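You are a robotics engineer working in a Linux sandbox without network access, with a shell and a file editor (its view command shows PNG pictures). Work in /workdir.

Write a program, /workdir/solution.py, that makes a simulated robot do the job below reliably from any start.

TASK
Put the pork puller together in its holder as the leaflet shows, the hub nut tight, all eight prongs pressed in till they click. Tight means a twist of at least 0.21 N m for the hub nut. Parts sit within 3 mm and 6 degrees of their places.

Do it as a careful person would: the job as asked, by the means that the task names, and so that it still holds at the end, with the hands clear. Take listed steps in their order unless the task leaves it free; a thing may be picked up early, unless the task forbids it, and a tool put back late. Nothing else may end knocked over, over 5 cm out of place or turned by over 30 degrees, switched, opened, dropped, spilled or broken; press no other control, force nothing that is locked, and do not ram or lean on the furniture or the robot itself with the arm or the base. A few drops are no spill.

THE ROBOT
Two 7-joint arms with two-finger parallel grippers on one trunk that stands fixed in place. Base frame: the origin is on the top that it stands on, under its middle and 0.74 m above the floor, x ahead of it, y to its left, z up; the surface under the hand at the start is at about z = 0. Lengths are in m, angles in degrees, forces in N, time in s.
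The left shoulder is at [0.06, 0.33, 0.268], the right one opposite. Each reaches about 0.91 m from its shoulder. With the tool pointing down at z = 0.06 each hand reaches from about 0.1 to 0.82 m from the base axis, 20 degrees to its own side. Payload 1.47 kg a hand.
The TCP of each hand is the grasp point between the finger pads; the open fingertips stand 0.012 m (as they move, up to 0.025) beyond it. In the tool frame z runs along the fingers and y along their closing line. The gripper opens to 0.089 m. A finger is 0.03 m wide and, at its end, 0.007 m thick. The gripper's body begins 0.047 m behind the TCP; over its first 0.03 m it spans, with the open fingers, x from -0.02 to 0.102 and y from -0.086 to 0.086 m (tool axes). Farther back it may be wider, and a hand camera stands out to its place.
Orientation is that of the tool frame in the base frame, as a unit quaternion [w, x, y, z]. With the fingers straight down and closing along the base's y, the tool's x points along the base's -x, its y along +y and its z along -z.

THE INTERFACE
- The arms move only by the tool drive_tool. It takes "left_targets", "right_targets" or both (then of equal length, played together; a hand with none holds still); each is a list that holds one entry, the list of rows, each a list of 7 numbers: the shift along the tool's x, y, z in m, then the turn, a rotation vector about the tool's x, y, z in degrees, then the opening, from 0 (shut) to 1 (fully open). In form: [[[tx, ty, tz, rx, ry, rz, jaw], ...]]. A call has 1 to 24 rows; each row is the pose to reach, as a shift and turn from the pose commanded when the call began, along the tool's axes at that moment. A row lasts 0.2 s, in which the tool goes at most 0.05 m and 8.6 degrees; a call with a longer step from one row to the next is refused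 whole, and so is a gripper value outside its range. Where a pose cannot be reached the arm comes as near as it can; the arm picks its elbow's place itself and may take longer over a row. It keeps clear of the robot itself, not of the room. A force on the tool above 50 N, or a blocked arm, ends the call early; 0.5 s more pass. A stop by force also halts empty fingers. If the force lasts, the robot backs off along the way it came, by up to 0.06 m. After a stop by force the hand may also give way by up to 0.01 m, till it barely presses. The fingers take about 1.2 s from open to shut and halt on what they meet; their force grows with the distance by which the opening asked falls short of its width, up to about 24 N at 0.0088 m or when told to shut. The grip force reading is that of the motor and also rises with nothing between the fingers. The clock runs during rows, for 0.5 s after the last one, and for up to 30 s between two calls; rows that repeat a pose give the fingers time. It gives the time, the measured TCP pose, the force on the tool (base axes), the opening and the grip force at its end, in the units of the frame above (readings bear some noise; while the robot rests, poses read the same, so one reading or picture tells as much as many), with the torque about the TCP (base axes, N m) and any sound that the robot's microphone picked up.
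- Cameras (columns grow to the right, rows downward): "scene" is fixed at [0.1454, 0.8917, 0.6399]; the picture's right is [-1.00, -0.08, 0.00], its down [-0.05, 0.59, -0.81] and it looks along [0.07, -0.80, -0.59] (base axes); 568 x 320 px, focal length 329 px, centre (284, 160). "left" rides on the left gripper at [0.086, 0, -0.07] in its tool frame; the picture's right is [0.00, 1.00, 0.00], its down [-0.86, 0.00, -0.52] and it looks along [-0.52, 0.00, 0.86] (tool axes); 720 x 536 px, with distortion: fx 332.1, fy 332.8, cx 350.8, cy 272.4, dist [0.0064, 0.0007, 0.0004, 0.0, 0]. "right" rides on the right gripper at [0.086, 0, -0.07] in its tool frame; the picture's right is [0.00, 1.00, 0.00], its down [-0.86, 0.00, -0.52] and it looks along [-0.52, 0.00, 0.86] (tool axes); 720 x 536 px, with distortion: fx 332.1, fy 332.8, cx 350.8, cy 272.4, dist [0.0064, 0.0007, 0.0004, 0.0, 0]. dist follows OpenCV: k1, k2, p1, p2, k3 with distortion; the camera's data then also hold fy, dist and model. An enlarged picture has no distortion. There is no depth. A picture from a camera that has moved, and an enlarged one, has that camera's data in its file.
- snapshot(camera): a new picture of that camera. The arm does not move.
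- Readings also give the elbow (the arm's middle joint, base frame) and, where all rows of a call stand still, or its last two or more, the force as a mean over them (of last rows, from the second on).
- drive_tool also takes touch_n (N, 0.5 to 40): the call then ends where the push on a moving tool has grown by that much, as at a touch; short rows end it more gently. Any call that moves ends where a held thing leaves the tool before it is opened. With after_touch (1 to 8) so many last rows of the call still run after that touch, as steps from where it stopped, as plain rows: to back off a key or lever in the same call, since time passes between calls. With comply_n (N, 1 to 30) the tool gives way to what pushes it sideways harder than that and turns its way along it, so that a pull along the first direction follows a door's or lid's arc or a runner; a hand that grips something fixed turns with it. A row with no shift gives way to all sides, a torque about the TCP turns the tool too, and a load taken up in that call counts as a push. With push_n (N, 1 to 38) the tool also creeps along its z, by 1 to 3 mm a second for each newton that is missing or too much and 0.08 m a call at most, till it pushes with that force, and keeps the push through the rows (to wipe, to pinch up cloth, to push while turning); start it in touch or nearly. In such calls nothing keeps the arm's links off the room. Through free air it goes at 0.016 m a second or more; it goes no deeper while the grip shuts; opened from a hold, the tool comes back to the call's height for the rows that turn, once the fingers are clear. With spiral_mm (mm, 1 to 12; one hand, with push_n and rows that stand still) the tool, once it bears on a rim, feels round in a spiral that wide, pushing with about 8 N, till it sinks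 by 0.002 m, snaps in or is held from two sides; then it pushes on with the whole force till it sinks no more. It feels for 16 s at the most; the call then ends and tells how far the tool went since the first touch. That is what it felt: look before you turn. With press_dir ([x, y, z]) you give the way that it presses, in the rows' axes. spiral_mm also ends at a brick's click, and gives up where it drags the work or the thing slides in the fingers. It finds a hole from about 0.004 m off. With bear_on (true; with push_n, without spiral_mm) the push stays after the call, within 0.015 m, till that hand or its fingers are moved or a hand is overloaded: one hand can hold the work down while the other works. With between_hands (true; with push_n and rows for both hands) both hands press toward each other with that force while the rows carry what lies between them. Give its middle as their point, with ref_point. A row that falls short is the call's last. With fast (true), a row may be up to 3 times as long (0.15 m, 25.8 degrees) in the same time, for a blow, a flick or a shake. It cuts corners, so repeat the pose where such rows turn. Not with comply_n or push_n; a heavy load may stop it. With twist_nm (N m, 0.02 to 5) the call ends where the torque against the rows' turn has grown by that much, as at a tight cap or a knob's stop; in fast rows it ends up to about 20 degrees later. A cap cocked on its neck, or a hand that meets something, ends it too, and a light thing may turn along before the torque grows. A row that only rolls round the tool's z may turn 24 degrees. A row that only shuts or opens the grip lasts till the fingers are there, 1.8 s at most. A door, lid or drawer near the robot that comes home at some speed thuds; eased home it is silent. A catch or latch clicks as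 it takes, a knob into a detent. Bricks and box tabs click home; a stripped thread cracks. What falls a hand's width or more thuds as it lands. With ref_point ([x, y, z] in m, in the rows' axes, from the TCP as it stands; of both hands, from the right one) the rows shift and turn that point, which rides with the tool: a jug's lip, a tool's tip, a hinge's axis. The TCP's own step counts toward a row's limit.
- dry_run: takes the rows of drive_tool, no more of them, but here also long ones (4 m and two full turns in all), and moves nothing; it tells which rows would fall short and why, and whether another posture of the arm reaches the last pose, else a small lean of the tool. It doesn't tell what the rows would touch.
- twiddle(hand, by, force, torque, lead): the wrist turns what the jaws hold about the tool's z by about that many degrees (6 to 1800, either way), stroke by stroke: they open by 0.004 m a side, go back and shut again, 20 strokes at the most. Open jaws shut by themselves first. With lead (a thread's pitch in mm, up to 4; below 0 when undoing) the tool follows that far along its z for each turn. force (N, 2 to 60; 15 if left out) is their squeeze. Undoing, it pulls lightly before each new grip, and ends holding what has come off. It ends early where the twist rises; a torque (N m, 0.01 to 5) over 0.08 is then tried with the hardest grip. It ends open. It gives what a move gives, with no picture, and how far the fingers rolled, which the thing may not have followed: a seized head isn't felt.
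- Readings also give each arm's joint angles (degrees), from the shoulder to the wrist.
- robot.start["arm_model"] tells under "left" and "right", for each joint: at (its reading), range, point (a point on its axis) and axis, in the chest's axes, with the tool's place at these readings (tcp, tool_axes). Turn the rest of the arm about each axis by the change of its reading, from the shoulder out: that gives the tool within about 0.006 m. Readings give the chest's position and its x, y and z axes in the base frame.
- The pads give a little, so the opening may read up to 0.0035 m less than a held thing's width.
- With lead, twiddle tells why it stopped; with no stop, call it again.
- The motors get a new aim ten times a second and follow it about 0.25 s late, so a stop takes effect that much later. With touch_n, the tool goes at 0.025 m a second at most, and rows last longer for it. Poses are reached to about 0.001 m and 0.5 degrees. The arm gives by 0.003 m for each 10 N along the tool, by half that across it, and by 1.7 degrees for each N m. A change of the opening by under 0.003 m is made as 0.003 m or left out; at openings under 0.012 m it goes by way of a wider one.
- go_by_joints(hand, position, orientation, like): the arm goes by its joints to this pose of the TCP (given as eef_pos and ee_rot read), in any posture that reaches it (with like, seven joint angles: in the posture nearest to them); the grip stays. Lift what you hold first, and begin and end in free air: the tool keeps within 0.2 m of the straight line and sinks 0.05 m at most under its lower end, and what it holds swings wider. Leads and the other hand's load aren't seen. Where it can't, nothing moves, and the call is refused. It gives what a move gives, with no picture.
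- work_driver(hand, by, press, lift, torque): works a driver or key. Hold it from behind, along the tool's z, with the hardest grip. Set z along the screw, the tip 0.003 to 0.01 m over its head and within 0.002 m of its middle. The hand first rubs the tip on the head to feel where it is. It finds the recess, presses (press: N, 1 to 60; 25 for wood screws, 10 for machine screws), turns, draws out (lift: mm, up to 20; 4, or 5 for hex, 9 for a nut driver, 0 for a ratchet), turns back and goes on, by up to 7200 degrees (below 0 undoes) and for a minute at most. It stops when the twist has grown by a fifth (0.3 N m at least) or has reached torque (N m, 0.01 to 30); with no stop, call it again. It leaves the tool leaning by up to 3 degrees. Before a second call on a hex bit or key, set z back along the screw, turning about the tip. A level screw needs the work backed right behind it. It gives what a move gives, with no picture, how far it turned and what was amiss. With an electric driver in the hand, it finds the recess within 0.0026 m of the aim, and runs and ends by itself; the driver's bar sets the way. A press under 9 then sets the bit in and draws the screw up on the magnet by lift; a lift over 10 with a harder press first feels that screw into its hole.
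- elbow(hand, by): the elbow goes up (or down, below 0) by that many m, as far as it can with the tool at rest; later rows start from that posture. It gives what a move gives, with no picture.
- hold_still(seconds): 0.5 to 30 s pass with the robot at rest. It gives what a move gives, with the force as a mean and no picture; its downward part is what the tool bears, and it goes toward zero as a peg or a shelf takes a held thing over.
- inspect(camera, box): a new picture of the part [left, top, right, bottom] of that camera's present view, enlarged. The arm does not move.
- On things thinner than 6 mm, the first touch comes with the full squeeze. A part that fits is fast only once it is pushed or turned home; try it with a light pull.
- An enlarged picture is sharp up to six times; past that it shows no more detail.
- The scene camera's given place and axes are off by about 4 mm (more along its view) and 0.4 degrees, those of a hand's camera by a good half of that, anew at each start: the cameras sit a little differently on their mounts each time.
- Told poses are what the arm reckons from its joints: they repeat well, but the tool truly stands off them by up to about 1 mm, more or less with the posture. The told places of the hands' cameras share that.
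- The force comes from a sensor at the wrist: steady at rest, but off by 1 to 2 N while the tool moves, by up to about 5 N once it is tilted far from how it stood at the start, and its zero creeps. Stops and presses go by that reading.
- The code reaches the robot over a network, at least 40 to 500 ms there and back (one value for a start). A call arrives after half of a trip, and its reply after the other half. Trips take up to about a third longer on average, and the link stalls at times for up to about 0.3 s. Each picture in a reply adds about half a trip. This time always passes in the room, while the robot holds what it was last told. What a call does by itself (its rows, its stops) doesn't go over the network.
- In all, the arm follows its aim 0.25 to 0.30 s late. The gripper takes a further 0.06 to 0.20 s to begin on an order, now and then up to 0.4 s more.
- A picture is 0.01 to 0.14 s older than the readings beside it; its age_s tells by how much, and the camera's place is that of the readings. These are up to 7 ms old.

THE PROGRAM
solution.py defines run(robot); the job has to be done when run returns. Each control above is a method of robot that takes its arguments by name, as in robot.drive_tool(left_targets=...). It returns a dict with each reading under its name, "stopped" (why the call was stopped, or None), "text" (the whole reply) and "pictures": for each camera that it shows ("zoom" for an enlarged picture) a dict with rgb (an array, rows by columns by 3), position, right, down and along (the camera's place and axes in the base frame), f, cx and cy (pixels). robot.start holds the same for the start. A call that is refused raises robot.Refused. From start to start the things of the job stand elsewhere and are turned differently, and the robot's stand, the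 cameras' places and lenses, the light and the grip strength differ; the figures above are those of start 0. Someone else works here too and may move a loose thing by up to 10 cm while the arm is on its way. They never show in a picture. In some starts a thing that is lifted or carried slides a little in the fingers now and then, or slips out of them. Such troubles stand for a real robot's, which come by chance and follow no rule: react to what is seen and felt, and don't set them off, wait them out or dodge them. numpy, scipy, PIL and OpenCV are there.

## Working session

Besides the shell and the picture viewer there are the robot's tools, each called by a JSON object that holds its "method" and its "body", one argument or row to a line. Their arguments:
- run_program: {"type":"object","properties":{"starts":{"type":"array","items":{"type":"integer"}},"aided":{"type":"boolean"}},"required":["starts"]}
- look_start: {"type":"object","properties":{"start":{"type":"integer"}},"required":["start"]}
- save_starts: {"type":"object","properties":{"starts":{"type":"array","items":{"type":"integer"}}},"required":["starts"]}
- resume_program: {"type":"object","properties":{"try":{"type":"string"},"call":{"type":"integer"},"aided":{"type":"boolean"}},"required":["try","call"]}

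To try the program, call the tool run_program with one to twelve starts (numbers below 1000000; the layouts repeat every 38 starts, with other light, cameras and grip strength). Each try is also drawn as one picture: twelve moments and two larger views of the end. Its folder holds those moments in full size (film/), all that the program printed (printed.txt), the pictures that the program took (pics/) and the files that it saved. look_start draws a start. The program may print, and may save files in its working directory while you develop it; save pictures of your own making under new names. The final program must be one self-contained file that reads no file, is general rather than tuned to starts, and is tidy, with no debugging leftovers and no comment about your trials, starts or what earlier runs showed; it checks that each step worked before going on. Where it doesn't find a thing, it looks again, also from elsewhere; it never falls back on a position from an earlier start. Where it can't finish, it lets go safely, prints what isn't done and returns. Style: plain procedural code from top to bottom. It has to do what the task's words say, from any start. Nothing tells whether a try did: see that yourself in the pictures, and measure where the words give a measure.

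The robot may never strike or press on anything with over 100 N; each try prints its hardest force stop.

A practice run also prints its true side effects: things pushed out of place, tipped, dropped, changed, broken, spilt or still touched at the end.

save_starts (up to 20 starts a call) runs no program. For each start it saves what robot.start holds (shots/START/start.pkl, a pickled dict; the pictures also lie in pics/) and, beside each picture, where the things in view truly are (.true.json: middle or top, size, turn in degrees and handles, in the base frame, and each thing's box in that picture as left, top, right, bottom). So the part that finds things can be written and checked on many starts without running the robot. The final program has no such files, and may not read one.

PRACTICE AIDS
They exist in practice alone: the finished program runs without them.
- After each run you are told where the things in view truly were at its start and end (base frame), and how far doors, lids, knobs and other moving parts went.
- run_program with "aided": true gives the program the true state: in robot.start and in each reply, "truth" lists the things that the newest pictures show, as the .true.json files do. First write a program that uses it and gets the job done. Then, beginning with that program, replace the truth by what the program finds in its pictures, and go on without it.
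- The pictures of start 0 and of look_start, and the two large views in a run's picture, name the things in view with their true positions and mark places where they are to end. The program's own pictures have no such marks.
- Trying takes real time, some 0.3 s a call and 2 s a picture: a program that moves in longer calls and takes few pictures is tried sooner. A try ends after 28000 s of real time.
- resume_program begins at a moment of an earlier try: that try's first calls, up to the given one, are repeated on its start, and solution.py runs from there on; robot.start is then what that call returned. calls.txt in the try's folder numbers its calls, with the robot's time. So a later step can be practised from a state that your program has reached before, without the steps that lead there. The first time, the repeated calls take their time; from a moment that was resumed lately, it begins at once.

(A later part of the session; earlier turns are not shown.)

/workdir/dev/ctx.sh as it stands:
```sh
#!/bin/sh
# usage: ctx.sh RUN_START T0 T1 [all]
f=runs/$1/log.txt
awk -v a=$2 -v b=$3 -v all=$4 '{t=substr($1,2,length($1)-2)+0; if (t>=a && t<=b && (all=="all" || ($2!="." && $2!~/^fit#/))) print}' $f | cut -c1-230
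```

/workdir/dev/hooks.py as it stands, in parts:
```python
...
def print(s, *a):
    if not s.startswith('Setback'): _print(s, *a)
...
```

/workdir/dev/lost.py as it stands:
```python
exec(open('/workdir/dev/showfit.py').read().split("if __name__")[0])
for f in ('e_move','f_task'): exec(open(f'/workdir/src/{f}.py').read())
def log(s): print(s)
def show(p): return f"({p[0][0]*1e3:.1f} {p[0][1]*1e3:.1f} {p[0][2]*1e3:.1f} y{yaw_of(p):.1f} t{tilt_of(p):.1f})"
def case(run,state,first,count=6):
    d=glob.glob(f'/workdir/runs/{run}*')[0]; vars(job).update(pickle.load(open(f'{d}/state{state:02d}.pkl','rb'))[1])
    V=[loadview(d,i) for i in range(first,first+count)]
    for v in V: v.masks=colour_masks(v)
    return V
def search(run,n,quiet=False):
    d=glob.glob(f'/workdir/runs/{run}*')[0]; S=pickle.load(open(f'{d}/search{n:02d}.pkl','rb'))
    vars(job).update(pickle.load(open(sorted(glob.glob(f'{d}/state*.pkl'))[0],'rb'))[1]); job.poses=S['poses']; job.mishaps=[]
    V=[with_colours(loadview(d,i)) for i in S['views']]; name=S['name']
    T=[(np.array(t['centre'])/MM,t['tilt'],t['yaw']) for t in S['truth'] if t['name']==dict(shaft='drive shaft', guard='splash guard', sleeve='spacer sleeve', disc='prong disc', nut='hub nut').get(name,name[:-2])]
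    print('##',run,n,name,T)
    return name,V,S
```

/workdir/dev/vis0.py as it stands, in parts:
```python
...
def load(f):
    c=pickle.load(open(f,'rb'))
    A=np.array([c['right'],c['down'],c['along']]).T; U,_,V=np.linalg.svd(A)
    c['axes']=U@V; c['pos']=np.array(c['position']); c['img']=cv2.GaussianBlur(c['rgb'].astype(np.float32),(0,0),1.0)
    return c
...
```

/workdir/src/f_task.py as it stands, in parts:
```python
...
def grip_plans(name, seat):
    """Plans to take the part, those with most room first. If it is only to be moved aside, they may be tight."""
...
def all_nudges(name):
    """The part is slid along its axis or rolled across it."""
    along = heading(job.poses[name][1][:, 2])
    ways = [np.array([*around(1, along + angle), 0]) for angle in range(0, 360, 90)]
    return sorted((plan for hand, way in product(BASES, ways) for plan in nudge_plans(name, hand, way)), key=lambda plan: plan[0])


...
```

{"method": "run_program", "body": {
  "starts": [1064,1065,1067,1070,1072,1075,1078,1082,1087,1089,1095,1099],
  "aided": true
}}

```text
start 1064: the program ran to its end; ended at 1899 s after 890 calls; force stops 0; side effects: none; picture: runs/047_start1064/film.png
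truly, at the start (base frame, m): drive shaft middle [0.304, -0.128, 0.092], turned -105.0 degrees; splash guard middle [0.316, 0.209, 0.011], turned 164.0 degrees; spacer sleeve middle [0.346, 0.391, 0.018], turned 82.0 degrees; prong disc middle [0.205, 0.409, 0.012], turned -109.0 degrees; hub nut middle [0.444, 0.169, 0.009], turned -92.0 degrees; long prong middle [0.316, -0.199, 0.054], turned -105.0 degrees; long prong middle [0.304, -0.245, 0.054], turned -105.0 degrees; long prong middle [0.292, -0.291, 0.054], turned -105.0 degrees; long prong middle [0.28, -0.338, 0.054], turned -105.0 degrees; short prong middle [0.258, -0.183, 0.043], turned -105.0 degrees; short prong middle [0.246, -0.23, 0.043], turned -105.0 degrees; short prong middle [0.234, -0.276, 0.043], turned -105.0 degrees; short prong middle [0.222, -0.323, 0.043], turned -105.0 degrees; leaflet middle [0.614, 0.026, 0.133], turned -99.0 degrees; drying rack middle [0.278, -0.227, 0.022], turned -105.0 degrees
truly, at the end (base frame, m): drive shaft middle [0.27, 0.05, 0.094], turned 1.0 degrees; splash guard middle [0.27, 0.05, 0.085], turned -178.0 degrees; spacer sleeve middle [0.27, 0.05, 0.114], turned 82.0 degrees; prong disc middle [0.27, 0.05, 0.144], turned -180.0 degrees; hub nut middle [0.27, 0.05, 0.165], turned 160.0 degrees; long prong middle [0.327, 0.05, 0.177], turned -160.0 degrees; long prong middle [0.27, 0.106, 0.177], turned -44.0 degrees; long prong middle [0.215, 0.05, 0.177], turned -34.0 degrees; long prong middle [0.271, -0.006, 0.177], turned -89.0 degrees; short prong middle [0.298, 0.078, 0.166], turned -125.0 degrees; short prong middle [0.243, 0.077, 0.166], turned 71.0 degrees; short prong middle [0.243, 0.022, 0.166], turned -59.0 degrees; short prong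 middle [0.264, -0.295, 0.02], turned -177.0 degrees
The pork puller is together: nut tight, eight prongs clicked in.

start 1065: the program ran to its end; ended at 1435 s after 693 calls; force stops 0; side effects: none; picture: runs/047_start1065/film.png
truly, at the start (base frame, m): drive shaft middle [0.14, -0.003, 0.092], turned -78.0 degrees; splash guard middle [0.294, 0.345, 0.011], turned 153.0 degrees; spacer sleeve middle [0.417, 0.599, 0.018], turned 15.0 degrees; prong disc middle [0.214, 0.612, 0.012], turned -180.0 degrees; hub nut middle [0.441, 0.419, 0.009], turned 54.0 degrees; long prong middle [0.183, -0.061, 0.054], turned -78.0 degrees; long prong middle [0.202, -0.155, 0.054], turned -78.0 degrees; long prong middle [0.211, -0.202, 0.054], turned -78.0 degrees; leaflet middle [0.592, 0.164, 0.133], turned -89.0 degrees
truly, at the end (base frame, m): drive shaft middle [0.27, 0.15, 0.094], turned -90.0 degrees; splash guard middle [0.27, 0.15, 0.085], turned 157.0 degrees; spacer sleeve middle [0.27, 0.15, 0.114], turned 15.0 degrees; prong disc middle [0.27, 0.15, 0.144], turned 90.0 degrees; hub nut middle [0.27, 0.15, 0.165], turned 36.0 degrees; long prong middle [0.326, 0.15, 0.177], turned 121.0 degrees; long prong middle [0.27, 0.206, 0.177], turned -105.0 degrees; long prong middle [0.214, 0.15, 0.177], turned -103.0 degrees; long prong middle [0.27, 0.094, 0.177], turned 31.0 degrees; short prong middle [0.174, -0.116, 0.02], turned 4.0 degrees; short prong middle [0.242, 0.178, 0.166], turned -151.0 degrees; short prong middle [0.243, 0.122, 0.166], turned -59.0 degrees; short prong middle [0.298, 0.123, 0.166], turned 77.0 degrees
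The pork puller is together: nut tight, eight prongs clicked in.

start 1067: the program ran to its end; ended at 2133 s after 952 calls; force stops 0; side effects: none; picture: runs/047_start1067/film.png
truly, at the start (base frame, m): drive shaft middle [0.392, 0.004, 0.092], turned -113.0 degrees; splash guard middle [0.276, 0.343, 0.011], turned -90.0 degrees; spacer sleeve middle [0.392, 0.36, 0.018], turned -156.0 degrees; prong disc middle [0.146, 0.59, 0.012], turned -132.0 degrees; hub nut middle [0.406, 0.128, 0.009], turned -59.0 degrees; long prong middle [0.395, -0.067, 0.054], turned -113.0 degrees; long prong middle [0.377, -0.112, 0.054], turned -113.0 degrees; long prong middle [0.358, -0.156, 0.054], turned -113.0 degrees; long prong middle [0.34, -0.2, 0.054], turned -113.0 degrees; short prong middle [0.34, -0.044, 0.043], turned -113.0 degrees; short prong middle [0.321, -0.089, 0.043], turned -113.0 degrees; short prong middle [0.303, -0.133, 0.043], turned -113.0 degrees; short prong middle [0.284, -0.177, 0.043], turned -113.0 degrees; leaflet middle [0.612, 0.233, 0.133], turned -88.0 degrees; drying rack middle [0.353, -0.09, 0.022], turned -113.0 degrees
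truly, at the end (base frame, m): drive shaft middle [0.271, 0.15, 0.094], turned 0.0 degrees; splash guard middle [0.271, 0.15, 0.085], turned 103.0 degrees; spacer sleeve middle [0.271, 0.15, 0.114], turned -156.0 degrees; prong disc middle [0.272, 0.149, 0.144], turned 90.0 degrees; hub nut middle [0.272, 0.15, 0.165], turned -88.0 degrees; long prong middle [0.328, 0.149, 0.176], turned 53.0 degrees; long prong middle [0.377, -0.111, 0.054], turned -113.0 degrees; long prong middle [0.358, -0.155, 0.054], turned -113.0 degrees; long prong middle [0.34, -0.199, 0.054], turned -113.0 degrees; short prong middle [0.3, 0.177, 0.166], turned -90.0 degrees; short prong middle [0.245, 0.177, 0.166], turned -137.0 degrees; short prong middle [0.245, 0.122, 0.166], turned -175.0 degrees; short prong middle [0.3, 0.122, 0.166], turned -102.0 degrees

start 1070: the program ran to its end; ended at 1940 s after 972 calls; force stops 0; side effects: none; picture: runs/047_start1070/film.png
truly, at the start (base frame, m): drive shaft middle [0.398, -0.17, 0.092], turned -105.0 degrees; splash guard middle [0.173, 0.14, 0.011], turned -92.0 degrees; spacer sleeve middle [0.428, -0.044, 0.018], turned 128.0 degrees; prong disc middle [0.316, 0.335, 0.012], turned -69.0 degrees; hub nut middle [0.43, 0.151, 0.009], turned -149.0 degrees; long prong middle [0.411, -0.24, 0.054], turned -105.0 degrees; long prong middle [0.399, -0.287, 0.054], turned -105.0 degrees; long prong middle [0.386, -0.333, 0.054], turned -105.0 degrees; long prong middle [0.374, -0.379, 0.054], turned -105.0 degrees; short prong middle [0.353, -0.225, 0.043], turned -105.0 degrees; short prong middle [0.341, -0.271, 0.043], turned -105.0 degrees; short prong middle [0.328, -0.318, 0.043], turned -105.0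 degrees; short prong middle [0.316, -0.364, 0.043], turned -105.0 degrees; leaflet middle [0.612, -0.005, 0.133], turned -97.0 degrees; drying rack middle [0.372, -0.269, 0.022], turned -105.0 degrees
truly, at the end (base frame, m): drive shaft middle [0.27, -0.05, 0.094], turned 0.0 degrees; splash guard middle [0.27, -0.05, 0.085], turned -98.0 degrees; spacer sleeve middle [0.27, -0.05, 0.114], turned 127.0 degrees; prong disc middle [0.27, -0.05, 0.144], turned 180.0 degrees; hub nut middle [0.27, -0.05, 0.165], turned 133.0 degrees; long prong middle [0.326, -0.05, 0.177], turned -154.0 degrees; long prong middle [0.27, 0.006, 0.177], turned 130.0 degrees; long prong middle [0.214, -0.05, 0.177], turned -173.0 degrees; long prong middle [0.27, -0.106, 0.177], turned 70.0 degrees; short prong middle [0.298, -0.023, 0.166], turned -103.0 degrees; short prong middle [0.243, -0.022, 0.166], turned 44.0 degrees; short prong middle [0.242, -0.078, 0.166], turned 11.0 degrees; short prong middle [0.298, -0.078, 0.166], turned 61.0 degrees
The pork puller is together: nut tight, eight prongs clicked in.

start 1072: the program ran to its end; ended at 1305 s after 692 calls; force stops 0; side effects: none; picture: runs/047_start1072/film.png
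truly, at the start (base frame, m): drive shaft middle [0.23, -0.353, 0.092], turned -81.0 degrees; splash guard middle [0.323, 0.014, 0.011], turned 68.0 degrees; spacer sleeve middle [0.308, 0.165, 0.018], turned 89.0 degrees; prong disc middle [0.264, 0.333, 0.012], turned -64.0 degrees; hub nut middle [0.42, 0.167, 0.009], turned -45.0 degrees; long prong middle [0.27, -0.413, 0.054], turned -81.0 degrees; long prong middle [0.277, -0.46, 0.054], turned -81.0 degrees; long prong middle [0.285, -0.508, 0.054], turned -81.0 degrees; long prong middle [0.292, -0.555, 0.054], turned -81.0 degrees; short prong middle [0.211, -0.422, 0.043], turned -81.0 degrees; short prong middle [0.218, -0.47, 0.043], turned -81.0 degrees; short prong middle [0.226, -0.517, 0.043], turned -81.0 degrees; short prong middle [0.233, -0.564, 0.043], turned -81.0 degrees; leaflet middle [0.611, -0.053, 0.133], turned -86.0 degrees; drying rack middle [0.246, -0.455, 0.022], turned -81.0 degrees
truly, at the end (base frame, m): drive shaft middle [0.27, -0.15, 0.094], turned -1.0 degrees; splash guard middle [0.27, -0.15, 0.085], turned 67.0 degrees; spacer sleeve middle [0.27, -0.15, 0.114], turned 87.0 degrees; prong disc middle [0.27, -0.15, 0.144], turned -91.0 degrees; hub nut middle [0.27, -0.15, 0.165], turned -66.0 degrees; long prong middle [0.326, -0.151, 0.177], turned -115.0 degrees; long prong middle [0.271, -0.094, 0.177], turned 74.0 degrees; long prong middle [0.214, -0.149, 0.177], turned 82.0 degrees; long prong middle [0.27, -0.206, 0.177], turned 74.0 degrees; short prong middle [0.298, -0.123, 0.166], turned 75.0 degrees; short prong middle [0.243, -0.122, 0.166], turned 44.0 degrees; short prong middle [0.242, -0.177, 0.166], turned -46.0 degrees; short prong middle [0.298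, -0.178, 0.166], turned 2.0 degrees; drying rack middle [0.245, -0.454, 0.022], turned -81.0 degrees; peg board middle [0.325, 0.875, 0.015], turned -90.0 degrees
The pork puller is together: nut tight, eight prongs clicked in.

start 1075: the program ran to its end; ended at 1743 s after 889 calls; force stops 0; side effects: pl prong on the floor; picture: runs/047_start1075/film.png
truly, at the start (base frame, m): drive shaft middle [0.225, -0.317, 0.092], turned -71.0 degrees; splash guard middle [0.282, 0.09, 0.011], turned 93.0 degrees; spacer sleeve middle [0.383, 0.221, 0.018], turned 22.0 degrees; prong disc middle [0.286, 0.357, 0.012], turned 114.0 degrees; hub nut middle [0.275, 0.234, 0.009], turned -16.0 degrees; long prong middle [0.275, -0.369, 0.054], turned -71.0 degrees; long prong middle [0.29, -0.415, 0.054], turned -71.0 degrees; long prong middle [0.305, -0.46, 0.054], turned -71.0 degrees; long prong middle [0.32, -0.506, 0.054], turned -71.0 degrees; short prong middle [0.218, -0.388, 0.043], turned -71.0 degrees; short prong middle [0.233, -0.434, 0.043], turned -71.0 degrees; short prong middle [0.248, -0.48, 0.043], turned -71.0 degrees; short prong middle [0.263, -0.525, 0.043], turned -71.0 degrees; leaflet middle [0.568, -0.113, 0.133], turned -78.0 degrees
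truly, at the end (base frame, m): drive shaft middle [0.221, -0.1, 0.094], turned 0.0 degrees; splash guard middle [0.221, -0.1, 0.085], turned 92.0 degrees; spacer sleeve middle [0.222, -0.1, 0.114], turned 23.0 degrees; prong disc middle [0.222, -0.099, 0.144], turned -179.0 degrees; hub nut middle [0.222, -0.1, 0.165], turned -31.0 degrees; long prong middle [0.279, -0.099, 0.176], turned -7.0 degrees; long prong middle [0.222, -0.043, 0.177], turned 106.0 degrees; long prong middle [0.396, 0.264, -0.734], turned -71.0 degrees; long prong middle [0.223, -0.155, 0.177], turned 105.0 degrees; short prong middle [0.25, -0.071, 0.166], turned 166.0 degrees; short prong middle [0.195, -0.072, 0.167], turned -11.0 degrees; short prong middle [0.195, -0.127, 0.167], turned -44.0 degrees; short prong middle [0.251, -0.127, 0.166], turned -176.0 degrees; drying rack middle [0.258, -0.415, 0.022], turned -72.0 degrees
The pork puller is together: nut tight, eight prongs clicked in.

start 1078: the program ran to its end; ended at 1880 s after 752 calls; force stops 0; side effects: pl prong was dropped, not set down; pl prong was dropped, not set down; picture: runs/047_start1078/film.png
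truly, at the start (base frame, m): drive shaft middle [0.21, 0.08, 0.092], turned -63.0 degrees; splash guard middle [0.274, 0.422, 0.011], turned 87.0 degrees; spacer sleeve middle [0.553, 0.528, 0.018], turned -9.0 degrees; prong disc middle [0.166, 0.623, 0.012], turned -8.0 degrees; hub nut middle [0.474, 0.435, 0.009], turned 107.0 degrees; long prong middle [0.266, 0.035, 0.054], turned -63.0 degrees; long prong middle [0.287, -0.008, 0.054], turned -63.0 degrees; long prong middle [0.308, -0.051, 0.054], turned -63.0 degrees; long prong middle [0.33, -0.094, 0.054], turned -63.0 degrees; short prong middle [0.276, -0.12, 0.043], turned -63.0 degrees; leaflet middle [0.491, 0.138, 0.133], turned -88.0 degrees; drying rack middle [0.255, -0.012, 0.022], turned -63.0 degrees
truly, at the end (base frame, m): drive shaft middle [0.269, 0.25, 0.094], turned 0.0 degrees; splash guard middle [0.269, 0.25, 0.085], turned 53.0 degrees; spacer sleeve middle [0.269, 0.25, 0.114], turned -9.0 degrees; prong disc middle [0.268, 0.25, 0.144], turned -90.0 degrees; hub nut middle [0.268, 0.25, 0.165], turned 79.0 degrees; long prong middle [0.398, 0.214, 0.006], turned 0.0 degrees; long prong middle [0.267, 0.306, 0.177], turned 46.0 degrees; long prong middle [0.212, 0.249, 0.176], turned -101.0 degrees; long prong middle [0.268, 0.194, 0.177], turned -45.0 degrees; short prong middle [0.295, 0.277, 0.166], turned -145.0 degrees; short prong middle [0.24, 0.277, 0.166], turned -135.0 degrees; short prong middle [0.24, 0.222, 0.166], turned -60.0 degrees; short prong middle [0.296, 0.222, 0.166], turned -98.0 degrees
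The pork puller is together: nut tight, eight prongs clicked in.

start 1082: the program ran to its end; ended at 1526 s after 657 calls; force stops 0; side effects: none; picture: runs/047_start1082/film.png
truly, at the start (base frame, m): drive shaft middle [0.313, 0.084, 0.092], turned -101.0 degrees; splash guard middle [0.265, 0.44, 0.011], turned -94.0 degrees; spacer sleeve middle [0.471, 0.657, 0.018], turned -63.0 degrees; prong disc middle [0.108, 0.648, 0.012], turned 149.0 degrees; hub nut middle [0.316, 0.624, 0.009], turned -71.0 degrees; long prong middle [0.33, 0.014, 0.054], turned -101.0 degrees; long prong middle [0.321, -0.033, 0.054], turned -101.0 degrees; long prong middle [0.313, -0.08, 0.054], turned -101.0 degrees; long prong middle [0.304, -0.127, 0.054], turned -101.0 degrees; short prong middle [0.271, 0.026, 0.043], turned -101.0 degrees; short prong middle [0.263, -0.021, 0.043], turned -101.0 degrees; short prong middle [0.254, -0.069, 0.043], turned -101.0 degrees; short prong middle [0.245, -0.116, 0.043], turned -101.0 degrees; drying rack middle [0.294, -0.017, 0.022], turned -101.0 degrees; leaflet middle [0.559, 0.335, 0.133], turned -86.0 degrees
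truly, at the end (base frame, m): drive shaft middle [0.27, 0.25, 0.094], turned 1.0 degrees; splash guard middle [0.27, 0.25, 0.085], turned -93.0 degrees; spacer sleeve middle [0.27, 0.25, 0.114], turned -63.0 degrees; prong disc middle [0.27, 0.25, 0.144], turned 1.0 degrees; hub nut middle [0.27, 0.25, 0.165], turned -85.0 degrees; long prong middle [0.326, 0.251, 0.177], turned 81.0 degrees; long prong middle [0.269, 0.306, 0.177], turned -75.0 degrees; long prong middle [0.214, 0.249, 0.177], turned -100.0 degrees; long prong middle [0.271, 0.194, 0.177], turned -45.0 degrees; short prong middle [0.297, 0.278, 0.166], turned 12.0 degrees; short prong middle [0.242, 0.277, 0.166], turned -135.0 degrees; short prong middle [0.243, 0.222, 0.166], turned -44.0 degrees; short prong middle [0.298, 0.223, 0.166], turned -133.0 degrees
The pork puller is together: nut tight, eight prongs clicked in.

start 1087: the program did not end by itself; ended at 748 s after 280 calls; force stops 0; side effects: none; picture: runs/047_start1087/film.png
truly, at the start (base frame, m): drive shaft middle [0.339, -0.249, 0.092], turned -75.0 degrees; splash guard middle [0.23, 0.14, 0.011], turned 25.0 degrees; spacer sleeve middle [0.406, -0.009, 0.018], turned 76.0 degrees; prong disc middle [0.214, 0.35, 0.012], turned -161.0 degrees; hub nut middle [0.419, 0.311, 0.009], turned 162.0 degrees; long prong middle [0.385, -0.303, 0.054], turned -75.0 degrees; long prong middle [0.398, -0.35, 0.054], turned -75.0 degrees; long prong middle [0.41, -0.396, 0.054], turned -75.0 degrees; long prong middle [0.423, -0.442, 0.054], turned -75.0 degrees; short prong middle [0.327, -0.319, 0.043], turned -75.0 degrees; short prong middle [0.34, -0.366, 0.043], turned -75.0 degrees; short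 prong middle [0.352, -0.412, 0.043], turned -75.0 degrees; short prong middle [0.365, -0.458, 0.043], turned -75.0 degrees; leaflet middle [0.597, 0.002, 0.133], turned -91.0 degrees; drying rack middle [0.366, -0.347, 0.022], turned -75.0 degrees
truly, at the end (base frame, m): drive shaft middle [0.27, -0.05, 0.094], turned -2.0 degrees; splash guard middle [0.27, -0.05, 0.085], turned 23.0 degrees; spacer sleeve middle [0.27, -0.05, 0.114], turned 74.0 degrees; prong disc middle [0.27, -0.05, 0.144], turned 179.0 degrees; hub nut middle [0.27, -0.05, 0.165], turned 82.0 degrees; long prong middle [0.385, -0.304, 0.054], turned -75.0 degrees; long prong middle [0.398, -0.35, 0.054], turned -75.0 degrees; short prong middle [0.304, -0.053, 0.143], turned 37.0 degrees; short prong middle [0.34, -0.366, 0.043], turned -75.0 degrees; short prong middle [0.352, -0.412, 0.043], turned -75.0 degrees; short prong middle [0.365, -0.458, 0.043], turned -75.0 degrees

start 1089: the program ran to its end; ended at 1798 s after 757 calls; force stops 0; side effects: none; picture: runs/047_start1089/film.png
truly, at the start (base frame, m): drive shaft middle [0.183, 0.0, 0.092], turned -91.0 degrees; splash guard middle [0.303, 0.355, 0.011], turned -108.0 degrees; spacer sleeve middle [0.493, 0.413, 0.018], turned 35.0 degrees; hub nut middle [0.456, 0.518, 0.009], turned 20.0 degrees; long prong middle [0.211, -0.065, 0.054], turned -91.0 degrees; long prong middle [0.21, -0.113, 0.054], turned -91.0 degrees; long prong middle [0.209, -0.161, 0.054], turned -91.0 degrees; long prong middle [0.208, -0.209, 0.054], turned -91.0 degrees; short prong middle [0.151, -0.064, 0.043], turned -91.0 degrees; short prong middle [0.15, -0.112, 0.043], turned -91.0 degrees; short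 prong middle [0.149, -0.16, 0.043], turned -91.0 degrees; short prong middle [0.148, -0.208, 0.043], turned -91.0 degrees; leaflet middle [0.564, 0.151, 0.133], turned -90.0 degrees; drying rack middle [0.18, -0.102, 0.022], turned -91.0 degrees
truly, at the end (base frame, m): drive shaft middle [0.27, 0.15, 0.094], turned 0.0 degrees; splash guard middle [0.27, 0.15, 0.085], turned -113.0 degrees; spacer sleeve middle [0.27, 0.15, 0.114], turned -145.0 degrees; prong disc middle [0.27, 0.15, 0.144], turned 91.0 degrees; hub nut middle [0.27, 0.15, 0.165], turned -2.0 degrees; long prong middle [0.326, 0.15, 0.177], turned 133.0 degrees; long prong middle [0.27, 0.206, 0.177], turned -42.0 degrees; long prong middle [0.214, 0.149, 0.177], turned -56.0 degrees; long prong middle [0.271, 0.094, 0.177], turned -13.0 degrees; short prong middle [0.298, 0.177, 0.166], turned 48.0 degrees; short prong middle [0.243, 0.177, 0.166], turned -124.0 degrees; short prong middle [0.243, 0.122, 0.166], turned -104.0 degrees; short prong middle [0.299, 0.151, 0.143], turned -36.0 degrees
The pork puller is together: nut tight, eight prongs clicked in.

start 1095: the program ran to its end; ended at 1746 s after 824 calls; force stops 0; side effects: none; picture: runs/047_start1095/film.png
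truly, at the start (base frame, m): drive shaft middle [0.207, 0.122, 0.092], turned -99.0 degrees; splash guard middle [0.392, 0.382, 0.011], turned -7.0 degrees; spacer sleeve middle [0.359, 0.626, 0.018], turned -80.0 degrees; prong disc middle [0.131, 0.674, 0.012], turned 113.0 degrees; hub nut middle [0.383, 0.551, 0.009], turned 26.0 degrees; long prong middle [0.226, 0.054, 0.054], turned -99.0 degrees; long prong middle [0.218, 0.006, 0.054], turned -99.0 degrees; long prong middle [0.211, -0.041, 0.054], turned -99.0 degrees; long prong middle [0.203, -0.089, 0.054], turned -99.0 degrees; short prong middle [0.167, 0.063, 0.043], turned -99.0 degrees; short prong middle [0.159, 0.016, 0.043], turned -99.0 degrees; short prong middle [0.152, -0.032, 0.043], turned -99.0 degrees; short prong middle [0.144, -0.079, 0.043], turned -99.0 degrees; leaflet middle [0.616, 0.313, 0.133], turned -94.0 degrees; drying rack middle [0.191, 0.021, 0.022], turned -99.0 degrees
truly, at the end (base frame, m): drive shaft middle [0.271, 0.251, 0.094], turned 0.0 degrees; splash guard middle [0.271, 0.251, 0.085], turned 22.0 degrees; spacer sleeve middle [0.272, 0.252, 0.114], turned -79.0 degrees; prong disc middle [0.273, 0.252, 0.144], turned 0.0 degrees; hub nut middle [0.273, 0.252, 0.165], turned 9.0 degrees; long prong middle [0.329, 0.253, 0.176], turned 102.0 degrees; long prong middle [0.273, 0.309, 0.176], turned -46.0 degrees; long prong middle [0.26, 0.069, 0.006], turned -10.0 degrees; long prong middle [0.203, -0.088, 0.054], turned -99.0 degrees; short prong middle [0.301, 0.28, 0.165], turned -43.0 degrees; short prong middle [0.245, 0.28, 0.166], turned -125.0 degrees; short prong middle [0.246, 0.225, 0.167], turned -45.0 degrees; short prong middle [0.301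, 0.225, 0.166], turned -8.0 degrees

start 1099: the program ran to its end; ended at 1459 s after 826 calls; force stops 0; side effects: none; picture: runs/047_start1099/film.png
truly, at the start (base frame, m): drive shaft middle [0.339, -0.096, 0.092], turned -83.0 degrees; splash guard middle [0.275, 0.254, 0.011], turned -165.0 degrees; spacer sleeve middle [0.4, 0.213, 0.018], turned 101.0 degrees; prong disc middle [0.183, 0.508, 0.012], turned 28.0 degrees; hub nut middle [0.53, 0.261, 0.009], turned -177.0 degrees; long prong middle [0.377, -0.156, 0.054], turned -83.0 degrees; long prong middle [0.383, -0.204, 0.054], turned -83.0 degrees; long prong middle [0.389, -0.252, 0.054], turned -83.0 degrees; long prong middle [0.395, -0.299, 0.054], turned -83.0 degrees; short prong middle [0.317, -0.164, 0.043], turned -83.0 degrees; short prong middle [0.323, -0.212, 0.043], turned -83.0 degrees; short prong middle [0.329, -0.259, 0.043], turned -83.0 degrees; short prong middle [0.336, -0.307, 0.043], turned -83.0 degrees; drying rack middle [0.352, -0.197, 0.022], turned -83.0 degrees; leaflet middle [0.589, -0.015, 0.133], turned -92.0 degrees
truly, at the end (base frame, m): drive shaft middle [0.271, 0.05, 0.094], turned 0.0 degrees; splash guard middle [0.271, 0.05, 0.085], turned -165.0 degrees; spacer sleeve middle [0.272, 0.05, 0.114], turned 102.0 degrees; prong disc middle [0.272, 0.05, 0.144], turned -90.0 degrees; hub nut middle [0.272, 0.05, 0.165], turned 3.0 degrees; long prong middle [0.329, 0.05, 0.176], turned -84.0 degrees; long prong middle [0.273, 0.106, 0.177], turned -90.0 degrees; long prong middle [0.096, -0.266, 0.006], turned -138.0 degrees; long prong middle [0.273, -0.006, 0.177], turned 15.0 degrees; short prong middle [0.3,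 0.078, 0.166], turned -17.0 degrees; short prong middle [0.245, 0.077, 0.167], turned 45.0 degrees; short prong middle [0.245, 0.022, 0.167], turned -46.0 degrees; short prong middle [0.301, 0.022, 0.165], turned -29.0 degrees
The pork puller is together: nut tight, eight prongs clicked in.
```

```bash
cd /workdir; python3 dev/drops.py 047 | cut -c1-260; tail -5 runs/047_start1087/log.txt | cut -c1-250; cat runs/047_start1087/printed.txt | tail -5
```

```text
1064 s1 11/20 OK  277, -56, 6, 90, -74 | s03 s04 F3mm t90.0/90 aside73r-90E aside8r-45 seat13r-0
1064 s4 1/23 BAD  274, -294, 20, 90, -154 | s05 s06 F4mm t88.0/90 !is not where i s07 s08 F5mm t87.6/90 !is not where i s09 s10 F6mm t88.1/90 !is not where i s11 s12 s13 s14 
1064 l1 7/10 OK  398, 31, 6, 90, -66 | s21 s22 F3mm t90.0/90 aside18l-45 seat5l-0
1064 l3 2/26 OK   284, -256, 20, 90, -108 | s23 s24 F2mm t89.8/90 aside33l92 !needs another  aside33r92 aside17r45 seat11r-0
1065 s1 0/16 BAD 168, -83, 20, 90, 18 | s01 s02 F2mm t89.3/90 !is not where i s03 s04 F1mm t90.0/90 !is not where i s05 s06 F2mm t89.7/90 !is not where i s07 s08 F1mm t90
1065 s4 12/17 OK  444, 34, 6, 90, -24 | s09 s10 F3mm t90.4/90 aside28r-92 aside8r-45 seat15l-0
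1065 l1 4/23 OK  243, -65, 11, 102, 120 | s11 s12 F2mm t102.7/102 aside20l45 seat5l-0
1065 l3 3/16 OK   205, -157, 54, 0, -44 | s13 s14 F1mm t0.1/0 seat14l-0
1067 s1 3/18 OK  371, -18, 20, 90, -89 | s09 s10 F1mm t89.2/90 aside72l-135 aside9l-45 seat14l-0
1067 s4 8/10 OK  255, 31, 6, 90, 12 | s17 s18 F1mm t90.0/90 aside18r45 seat15l-0 !is not where i s19 s20 F2mm t90.0/90 aside22r106 aside7r-45 seat16r-0
1067 l1 8/25 OK  412, -21, 20, 90, -33 | s21 s22 s23 F2mm t89.8/90 aside37r-88 aside8r-45 seat12r-0
1070 s1 9/17 OK  320, -83, 18, 90, -114 | s03 s04 F1mm t89.6/90 aside50r120 aside17r45 seat14r-0
1070 s4 10/19 OK   290, -186, 6, 90, 167 | s07 s08 F2mm t90.0/90 aside28l106 aside9l-45 seat15l-0
1070 l1 4/17 OK   406, -211, 53, 0, -109 | s09 s10 F1mm t0.3/0 seat16r-0
1070 l3 12/25 OK   299, -155, 6, 90, -125 | s15 s16 F2mm t90.0/90 aside37r120 aside8r-45 seat11r-0
1072 s1 8/15 OK   356, -251, 6, 90, -34 | s01 s02 F1mm t90.0/90 aside34r-90E aside7r-45 seat13r-0
1072 s4 18/31 OK   373, -342, 6, 90, -104 | s03 s04 F1mm t90.0/90 aside7r-45 seat15r-0
1072 l1 6/14 OK   362, -299, 6, 90, -50 | s05 s06 F1mm t90.0/90 aside7r-45 seat11r-0
1072 l3 11/23 OK   282, -293, 6, 90, 13 | s07 s08 F1mm t90.0/90 aside26r106 aside18r45 seat11r-0
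1075 s1 11/16 OK   312, -147, 6, 90, -27 | s03 s04 F2mm t90.0/90 aside52r-90E !slipped out of s05 s06 F1mm t90.0/90 aside15r-45 seat13r-0
1075 s4 10/17 OK   339, -296, 6, 90, 16 | s09 s10 F1mm t90.0/90 aside17r-45 seat16r-0
1075 l1 16/18 OK  334, -78, 6, 90, 62 | s11 s12 F2mm t90.0/90 aside26r120 aside25r106 aside9r-45 seat11r-0
1075 l3 4/22 BAD  396, 264, -734, 90, -71 | s13 s14 s15 s16 s17 s18 s19 s20 s21 s22 s23 s24 s25 s26 s27 s28 s29 !is nowhere to 
1078 s1 5/16 OK  259, 64, 42, 0, -68 | s03 s04 F1mm t0.3/0 seat23l0 !is not where i s05 s06 F1mm t0.2/0 seat28r0
1078 s4 10/13 OK  375, 141, 6, 90, -25 | s07 s08 F1mm t90.0/90 aside36l45 seat14l-0
1078 l1 7/13 BAD 363, 204, 6, 90, 14 | s09 s10 F1mm t90.0/90 !is not where i s11 s12 F1mm t90.0/90 !is not where i s13 s14 s15 F0mm t90.0/90 !no way to reac
1078 l3 18/25 OK   84, -46, 6, 90, -122 | s16 s17 s18 s19 s20 s21 s22 s23 s24 s25 F1mm t90.0/90 aside27r120 aside8r-45 seat12l-0
1082 s1 18/19 OK  299, 276, 167, 0, 10 | s01 s02 F1mm t0.3/0
1082 s4 1/16 OK  267, -86, 42, 0, -104 | s03 s04 F2mm t0.3/0 seat18l-0
1082 l1 18/21 OK  373, 232, 6, 90, 101 | s05 s06 F1mm t90.0/90 aside39l-88 aside8l-45 seat11l-0
1082 l3 18/20 OK  162, -71, 6, 90, 165 | s07 s08 s09 s10 s11 s12 s13 s14 s15 s16 s17 F1mm t90.0/90 aside7r-45 seat11l-0
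1089 s1 16/20 OK  294, 141, 165, 0, -15 | s01 s02 F1mm t0.3/0 seat34l40
1089 s4 18/19 BAD 299, 151, 143, 90, -35 | s03 s04 F1mm t89.9/90 !no way to reac
1089 l1 6/11 OK  444, 123, 6, 90, -156 | s05 s06 F1mm t90.3/90 aside31l-45 seat6l-0
1089 l3 11/20 OK  277, 37, 6, 90, -64 | s07 s08 F1mm t90.0/90 aside44l120 !is not where i s09 s10 F1mm t90.0/90 aside52r-120 aside9r-45 seat11r-0
1095 s1 13/21 OK  314, 17, 6, 90, 177 | s01 s02 s03 s04 F2mm t90.0/90 aside9l-45 seat13l-0
1095 s4 12/20 OK  308, 95, 6, 90, -139 | s05 s06 F1mm t90.0/90 aside8l-45 seat15l-0
1095 l1 8/26 OK  208, 87, 20, 90, -79 | s07 s08 F1mm t89.2/90 aside38l88 !slipped out of s09 s10 F3mm t94.7/90 aside44l-60 !fingers did no aside44r74 !is not where i s11 
1099 s1 4/16 OK   323, -147, 42, 0, -75 | s01 s02 F1mm t0.4/0 seat20r0
1099 s4 14/17 OK  327, -20, 40, 0, 31 | s03 s04 F1mm t0.8/0 aside26r30 seat18r10
1099 l1 12/24 OK  358, -19, 6, 90, -165 | s05 s06 F2mm t89.6/90 aside48l106 aside20l45 seat11l-0
1099 l3 18/26 BAD  83, -246, 6, 90, -148 | s07 s08 s09 s10 s11 s12 s13 s14 s15 s16 F1mm t90.0/90 !is not where i s17 s18 F1mm t90.0/90 !is not where i s19 s20 F1mm t90.0/90 
[717] SETBACK no way to reach the short prong 1
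[748]       . r n1 (225.7 -43.1 370.2 y59.7 t149.2) err [0. 0. 0.] [0. 0. 0.] F[ 0.2 -0.4  0.2] o88.4 J[ 22 -60  22 145  32  65 -27] 
[748] === short prong 1 state11 call 280
[748] no plan of 0
[748] no plan of 0
```

```bash
cd /workdir; ls runs/047_start1087 | grep -v "^view\|^fit"; cat runs/047_start1087/printed.txt | tail; tail -5 runs/047_start1087/calls.txt; grep -v "fit#\|      \. \|lead \|stray \|travel" runs/047_start1087/log.txt | cut -c1-200 | tail -32; ls -l --time-style=full-iso runs/047_start1087/state*.pkl runs/047_start1087/log.txt | awk '{print $7,$9}'; grep -h "\] end" runs/047_*/log.txt
```

```text
calls.txt
film
film.png
log.txt
pics
printed.txt
search01.pkl
search02.pkl
search03.pkl
search04.pkl
solution.py
state01.pkl
state02.pkl
state03.pkl
state04.pkl
state05.pkl
state06.pkl
state07.pkl
state08.pkl
state09.pkl
state10.pkl
state11.pkl
276 654.4 s drive_tool
277 654.6 s inspect
278 685.8 s drive_tool
279 716.8 s drive_tool
280 747.8 s drive_tool
[497] === short prong 1 state06 call 214
[505] plan short prong 1 seat cost 20.5 right w12 o32 lean -0 at 20 tilt 0 no 0 of 111
[522]    truth gripped short prong 1: mine-true [ 0.14 -0.58  0.  ] yaw -74.7/-75.0 tilt 0.0/0
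[526]    slide [ 0.47 -0.07 -0.04] [-0.11 -0.2  -0.  ] q0.56
[532] DROP short prong 1 at row 13 of 14 (296.6 -21.8 224.5 y45.4 t179.7)
[533] SETBACK the short prong 1 slipped out of the fingers
[538] === short prong 1 state07 call 237
[549] search01 short prong 1 round [300.6 -61.5   0. ] views [49, 50, 51] truth [(array([311., -57., 143.]), 90, 37.0)]
[562] search02 short prong 1 round [293.47 -35.08 143.48] views [52, 53, 54] truth [(array([311., -57., 143.]), 90, 37.0)]
[562]    truth found short prong 1: mine-true [-0.76 -0.21  0.1 ] yaw 86.6/37.0 tilt 88.9/90
[562] no plan of 0
[562] no plan of 0
[596] nudge short prong 1 cost 44.8 left from (348.9 -96.5 168.1 y-30.0 t158.0) by [-18.47  23.64   0.  ]
[615] SETBACK the short prong 1 is not where it was
[620] === short prong 1 state08 call 261
[638] search03 short prong 1 round [274.82 -11.65   0.  ] views [55, 56, 57] truth [(array([304., -53., 143.]), 90, 37.0)]
[654] search04 short prong 1 round [287.36 -30.2  140.58] views [58, 59, 60] truth [(array([304., -53., 143.]), 90, 37.0)]
[654]    truth found short prong 1: mine-true [ 0.49  0.55 -2.29] yaw 127.8/37.0 tilt 89.3/90
[654] no plan of 0
[654] no plan of 0
[654] SETBACK no way to reach the short prong 1
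[686] === short prong 1 state09 call 278
[686] no plan of 0
[686] no plan of 0
[686] SETBACK no way to reach the short prong 1
[717] === short prong 1 state10 call 279
[717] no plan of 0
[717] no plan of 0
[717] SETBACK no way to reach the short prong 1
[748] === short prong 1 state11 call 280
[748] no plan of 0
[748] no plan of 0
22:40:59.598067125 runs/047_start1087/log.txt
22:24:59.153572420 runs/047_start1087/state01.pkl
22:25:49.820126700 runs/047_start1087/state02.pkl
22:26:37.442030761 runs/047_start1087/state03.pkl
22:27:14.552093925 runs/047_start1087/state04.pkl
22:28:02.676785286 runs/047_start1087/state05.pkl
22:33:21.306047795 runs/047_start1087/state06.pkl
22:34:03.471054666 runs/047_start1087/state07.pkl
22:36:30.375370910 runs/047_start1087/state08.pkl
22:38:14.012310347 runs/047_start1087/state09.pkl
22:39:20.032731968 runs/047_start1087/state10.pkl
22:40:57.088756568 runs/047_start1087/state11.pkl
[1899] end real 2489s cpu 349s
[1435] end real 2086s cpu 309s
[2133] end real 2666s cpu 356s
[1940] end real 2515s cpu 221s
[1305] end real 1762s cpu 147s
[1742] end real 2488s cpu 427s
[1880] end real 2462s cpu 337s
[1526] end real 1965s cpu 191s
[1798] end real 2579s cpu 456s
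[1746] end real 2518s cpu 464s
[1459] end real 2107s cpu 254s
```

```bash
cd /workdir; for s in 1064 1065 1078 1099 1095 1067 1089; do echo "-- $s"; grep -B4 "is not where it was" runs/047_start$s/log.txt | grep "fit#\|SETBACK" | cut -c1-150; done
```

```text
-- 1064
[925] SETBACK the short prong 4 is not where it was
[1007] SETBACK the short prong 4 is not where it was
[1086] SETBACK the short prong 4 is not where it was
[1189] SETBACK the short prong 4 is not where it was
[1276] SETBACK the short prong 4 is not where it was
[1360] SETBACK the short prong 4 is not where it was
[1432] SETBACK the short prong 4 is not where it was
-- 1065
[543] SETBACK the short prong 1 is not where it was
[626] SETBACK the short prong 1 is not where it was
[702] SETBACK the short prong 1 is not where it was
-- 1078
[189]    fit#28 v23 guard (278.3 421.2 -0.3 y0.0 t0.0) moved [ 2.7  -1.1  -0.07] q0.02
[195] SETBACK the guard is not where it was
[688]    fit#97 v63 short prong 1 (260.2 64.1 13.9 y0.0 t0.1) moved [0. 0. 0.] q0.00
[694] SETBACK the short prong 1 is not where it was
[1201] SETBACK the long prong 1 is not where it was
[1278] SETBACK the long prong 1 is not where it was
-- 1099
[1269] SETBACK the long prong 3 is not where it was
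[1334] SETBACK the long prong 3 is not where it was
-- 1095
[1002]    fit#216 v110 long prong 1 (251.7 111.7 20.8 y-163.4 t94.4) moved [-4.54 -1.1  -0.05] q0.16
[1002]    fit#217 v110 long prong 1 (180.0 82.5 14.7 y-161.2 t85.5) moved [ 1.8  -3.81 -0.08] q0.17
[1002] SETBACK the long prong 1 is not where it was
[1388] SETBACK the long prong 3 is not where it was
[1465] SETBACK the long prong 3 is not where it was
[1553] SETBACK the long prong 3 is not where it was
[1649] SETBACK the long prong 3 is not where it was
[1732] SETBACK the long prong 3 is not where it was
-- 1067
[202]    fit#80 v22 shaft (270.2 149.1 15.9 y0.0 t0.3) moved [-0.12  0.12 -0.08] q0.23
[202]    fit#81 v22 shaft (270.1 149.2 30.1 y0.0 t0.2) moved [-0.23  0.18  0.11] q0.23
[202]    fit#82 v22 shaft (270.1 149.1 43.8 y0.0 t0.2) moved [-0.27  0.16 -0.19] q0.24
[202] SETBACK the shaft is not where it was
[564]    fit#189 v59 nut (405.9 126.2 -0.1 y0.0 t0.0) moved [-0.84 -1.5   0.02] q0.03
[570] SETBACK the nut is not where it was
[1391]    fit#352 v127 short prong 3 (454.9 -279.6 0.0 y0.0 t0.0) moved [-5.1   0.35  0.01] q0.28
[1391] SETBACK the short prong 3 is not where it was
[1726]    fit#447 v156 short prong 4 (191.9 -111.2 -0.0 y45.0 t0.0) moved [11.85  8.78 -0.01] q0.07
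[1726] SETBACK the short prong 4 is not where it was
-- 1089
[1328]    fit#206 v105 long prong 3 (242.6 20.5 5.6 y-155.3 t89.9) moved [0. 0. 0.] q0.00
[1328]    fit#207 v105 long prong 3 (312.6 54.9 5.8 y-155.3 t90.1) moved [0. 0. 0.] q0.00
[1333] SETBACK the long prong 3 is not where it was
```

```bash
cd /workdir; free -m; cat /sys/fs/cgroup/memory.max /sys/fs/cgroup/memory.events 2>/dev/null; dmesg 2>/dev/null | tail -3; cat > /tmp/t2.py <<'E'
exec(open('/workdir/dev/lost.py').read())
import resource,cProfile,pstats
vars(job).update(pickle.load(open('/workdir/runs/047_start1087/state11.pkl','rb'))[1])
name='short prong 1'
print(resource.getrusage(0).ru_maxrss/1e3)
t=time.process_time(); P=grip_plans(name,None); print(len(P),time.process_time()-t,resource.getrusage(0).ru_maxrss/1e3)
pr=cProfile.Profile(); pr.enable()
t=time.process_time(); N=all_nudges(name); pr.disable(); print(len(N),time.process_time()-t,resource.getrusage(0).ru_maxrss/1e3)
pstats.Stats(pr).sort_stats('cumtime').print_stats(8)
E
python3 /tmp/t2.py | cut -c1-150
```

```text
               total        used        free      shared  buff/cache   available
Mem:            3987         374        3621          13         230        3612
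Swap:              0           0           0
101.032
0 1.888728392 179.612
0 34.676900128999996 1360.288
         1685106 function calls (1667654 primitive calls) in 34.978 seconds

   Ordered by: cumulative time
   List reduced from 163 to 8 due to restriction <8>

   ncalls  tottime  percall  cumtime  percall filename:lineno(function)
        1    0.000    0.000   34.978   34.978 <string>:579(all_nudges)
  17453/1    0.007    0.000   34.978   34.978 {built-in method builtins.sorted}
        1    0.006    0.006   34.978   34.978 <string>:583(<genexpr>)
        8    0.131    0.016   34.972    4.372 <string>:551(nudge_plans)
       40    0.029    0.001   34.684    0.867 <string>:303(awkwardness)
      200    0.029    0.000   34.470    0.172 <string>:225(spare_room)
      200    2.534    0.013   32.422    0.162 <string>:207(gaps_left)
    15960   12.841    0.001   30.379    0.002 <string>:20(distance)
```

```bash
cd /workdir; sh dev/ctx.sh 047_start1067 150 290 all | grep -v "      \. \|lead " | cut -c1-150 | awk '!/fit#/ || NR%4==0' | head -50; grep "fit#" runs/047_start1064/log.txt | awk '$1=="[920]" || $1=="[919]" || $1=="[921]" || $1=="[918]"' | cut -c1-150; for s in 1064 1065 1078 1099 1095; do echo "-- $s"; grep -B9 "is not where it was" runs/047_start$s/log.txt | grep "fit#" | cut -c1-150 | tail -8; done
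```

```text
[151]    fit#39 v20 shaft (275.6 150.0 46.9 y0.2 t1.9) moved [4.44 0.93 0.04] q0.07
[151]    fit#43 v20 shaft (221.6 136.0 96.5 y-2.0 t28.9) moved [3.79 1.42 0.88] q0.11
[151]    fit#47 v20 shaft (261.3 147.9 82.0 y0.1 t5.6) moved [1.2  1.9  0.58] q0.23
[151]    fit#51 v20 shaft (301.0 156.0 84.7 y-0.2 t15.7) moved [-3.13 -2.11 -1.61] q0.24
[151]    fit#55 v20 shaft (340.8 167.6 110.5 y-4.2 t42.0) moved [-1.72 -1.16  1.12] q0.16
[151]    slide [-0.79  0.57 -0.01] [-0.18 -0.51 -0.  ] q0.13
[151]    truth above shaft: mine-true [-26.96  -4.77  32.88] yaw 0.2/3.0 tilt 0.2/17
[159]    depth 9.3 of 35.5
[177]    push 6 (261.0 145.9 156.5 y16.5 t132.1) F[-1.1, 0.3, 3.7] []
[177]    depth 12.7 of 35.5
[177]    depth 12.7 of 35.5
[178]    fit#61 v21 shaft (284.9 153.3 48.1 y0.4 t5.6) moved [14.09  4.06  2.18] q0.08
[178]    fit#65 v21 shaft (212.6 134.2 97.7 y-2.3 t32.9) moved [-4.96 -0.34  2.77] q0.14
[178]    fit#69 v21 shaft (258.9 147.5 80.5 y0.3 t6.8) moved [-0.76  1.37 -0.07] q0.28
[178]    fit#73 v21 shaft (306.5 159.6 85.6 y-0.3 t19.1) moved [2.74 1.24 0.28] q0.23
[178]    fit#77 v21 shaft (341.6 169.1 107.2 y-4.1 t41.4) moved [-0.5  -0.03 -0.94] q0.12
[178]    slide [0.77 0.59 0.01] [ 0.1 -0.8 -0. ] q0.24
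[178]    truth above shaft: mine-true [-28.97  -5.88  29.95] yaw 0.5/3.0 tilt 0.2/19
[187]    depth 12.8 of 35.5
[199]    push 6 (264.6 144.7 101.1 y17.3 t130.0) F[-0.1, 0.1, -0.4] []
[199]    depth 67.6 of 35.5
[199]    depth 67.6 of 35.5
[202]    truth placed shaft: mine-true [-73.66   6.98  78.  ] yaw 0.0/31.0 tilt 0.0/82
[202] SETBACK the shaft is not where it was
[206] === shaft state02 call 101
[210] travel left to [0.22 0.17 0.37] top 0.370 slack 5.0
[213] travel left to [0.36 0.03 0.37] top 0.370 slack 5.0
[218] travel left to [0.47 0.22 0.37] top 0.370 slack 5.0
[222] search01 shaft round [270.34 148.98   0.  ] views [23, 24, 25] truth [(array([344., 142.,  16.]), 82, 31.0)]
[222]    stray (275.3 145.8 12.4 y35.4 t4.9) mid [268.91 147.51  90.14] axis [-0.08  0.02  1.  ] q [0.15 0.04 0.04]
[222]    stray (275.3 145.8 12.4 y35.4 t4.9) mid [268.91 147.51  90.14] axis [-0.08  0.02  1.  ] q [0.15 0.04 0.04]
[222]    stray (259.2 145.8 34.9 y24.6 t4.1) mid [264.37 147.89 112.73] axis [0.07 0.03 1.  ] q [0.24 0.05 0.05]
[222]    stray (410.2 180.9 4.0 y8.7 t82.2) mid [343.87 141.17  14.61] axis [-0.85 -0.51  0.14] q [0.38 0.45 0.54]
[222]    stray (410.6 181.1 5.4 y-1.9 t84.3) mid [343.99 141.17  13.21] axis [-0.85 -0.51  0.1 ] q [0.36 0.33 0.5 ]
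[222]    stray (407.2 179.2 5.5 y50.5 t80.1) mid [342.86 137.23  18.88] axis [-0.83 -0.54  0.17] q [0.27 0.22 0.19]
[222]    stray (291.0 106.4 23.4 y-46.6 t95.0) mid [356.76 147.77  16.64] axis [ 0.84  0.53 -0.09] q [0.14 0.12 0.24]
[222]    stray (410.5 181.0 5.3 y1.1 t84.0) mid [343.99 141.18  13.51] axis [-0.85 -0.51  0.11] q [0.35 0.32 0.51]
[222]    stray (319.1 125.9 12.6 y-49.1 t90.8) mid [385.92 166.15  11.45] axis [ 0.86  0.52 -0.01] q [0.26 0.21 0.32]
[222]    stray (412.9 176.5 5.0 y92.7 t82.5) mid [344.99 139.41  15.09] axis [-0.87 -0.47  0.13] q [0.3  0.31 0.15]
[222]    stray (409.9 181.9 4.6 y8.5 t83.0) mid [345.92 138.2   14.07] axis [-0.82 -0.56  0.12] q [0.28 0.25 0.24]
[222] travel left to [0.42 0.12 0.37] top 0.370 slack 5.0
[254] travel left to [0.25 0.22 0.37] top 0.370 slack 5.0
[256] travel left to [ 0.27 -0.03  0.37] top 0.370 slack 5.0
[261] search02 shaft round [410.17 180.87   4.05] views [26, 27, 28] truth [(array([344., 142.,  16.]), 82, 31.0)]
[261]    stray (410.7 180.7 5.3 y28.0 t82.5) mid [344.42 140.8   15.52] axis [-0.85 -0.51  0.13] q [0.54 0.48 0.5 ]
[261]    stray (410.7 180.6 5.3 y28.6 t82.4) mid [344.42 140.8   15.56] axis [-0.85 -0.51  0.13] q [0.55 0.48 0.49]
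[261]    stray (410.3 180.5 5.0 y27.8 t82.3) mid [344.11 140.62  15.45] axis [-0.85 -0.51  0.13] q [0.55 0.49 0.5 ]
[261]    stray (405.7 177.6 6.0 y32.8 t82.4) mid [339.46 137.81  16.32] axis [-0.85 -0.51  0.13] q [0.34 0.27 0.29]
[261]    stray (291.6 109.3 18.0 y43.4 t92.0) mid [358.51 149.34  15.26] axis [ 0.86  0.51 -0.04] q [0.11 0.16 0.09]
[261]    stray (283.5 102.7 23.2 y111.0 t93.9) mid [349.79 143.48  17.93] axis [ 0.85  0.52 -0.07] q [0.07 0.16 0.05]
-- 1064
-- 1065
-- 1078
[183]    fit#27 v22 guard (275.6 422.3 -0.2 y0.0 t0.0) moved [-3.56  1.13 -0.22] q0.90
[189]    fit#28 v23 guard (278.3 421.2 -0.3 y0.0 t0.0) moved [ 2.7  -1.1  -0.07] q0.02
[682]    fit#96 v62 short prong 1 (260.2 64.1 13.9 y0.0 t0.1) moved [0.17 0.55 0.09] q0.70
[688]    fit#97 v63 short prong 1 (260.2 64.1 13.9 y0.0 t0.1) moved [0. 0. 0.] q0.00
-- 1099
-- 1095
[1002]    fit#216 v110 long prong 1 (251.7 111.7 20.8 y-163.4 t94.4) moved [-4.54 -1.1  -0.05] q0.16
[1002]    fit#217 v110 long prong 1 (180.0 82.5 14.7 y-161.2 t85.5) moved [ 1.8  -3.81 -0.08] q0.17
```

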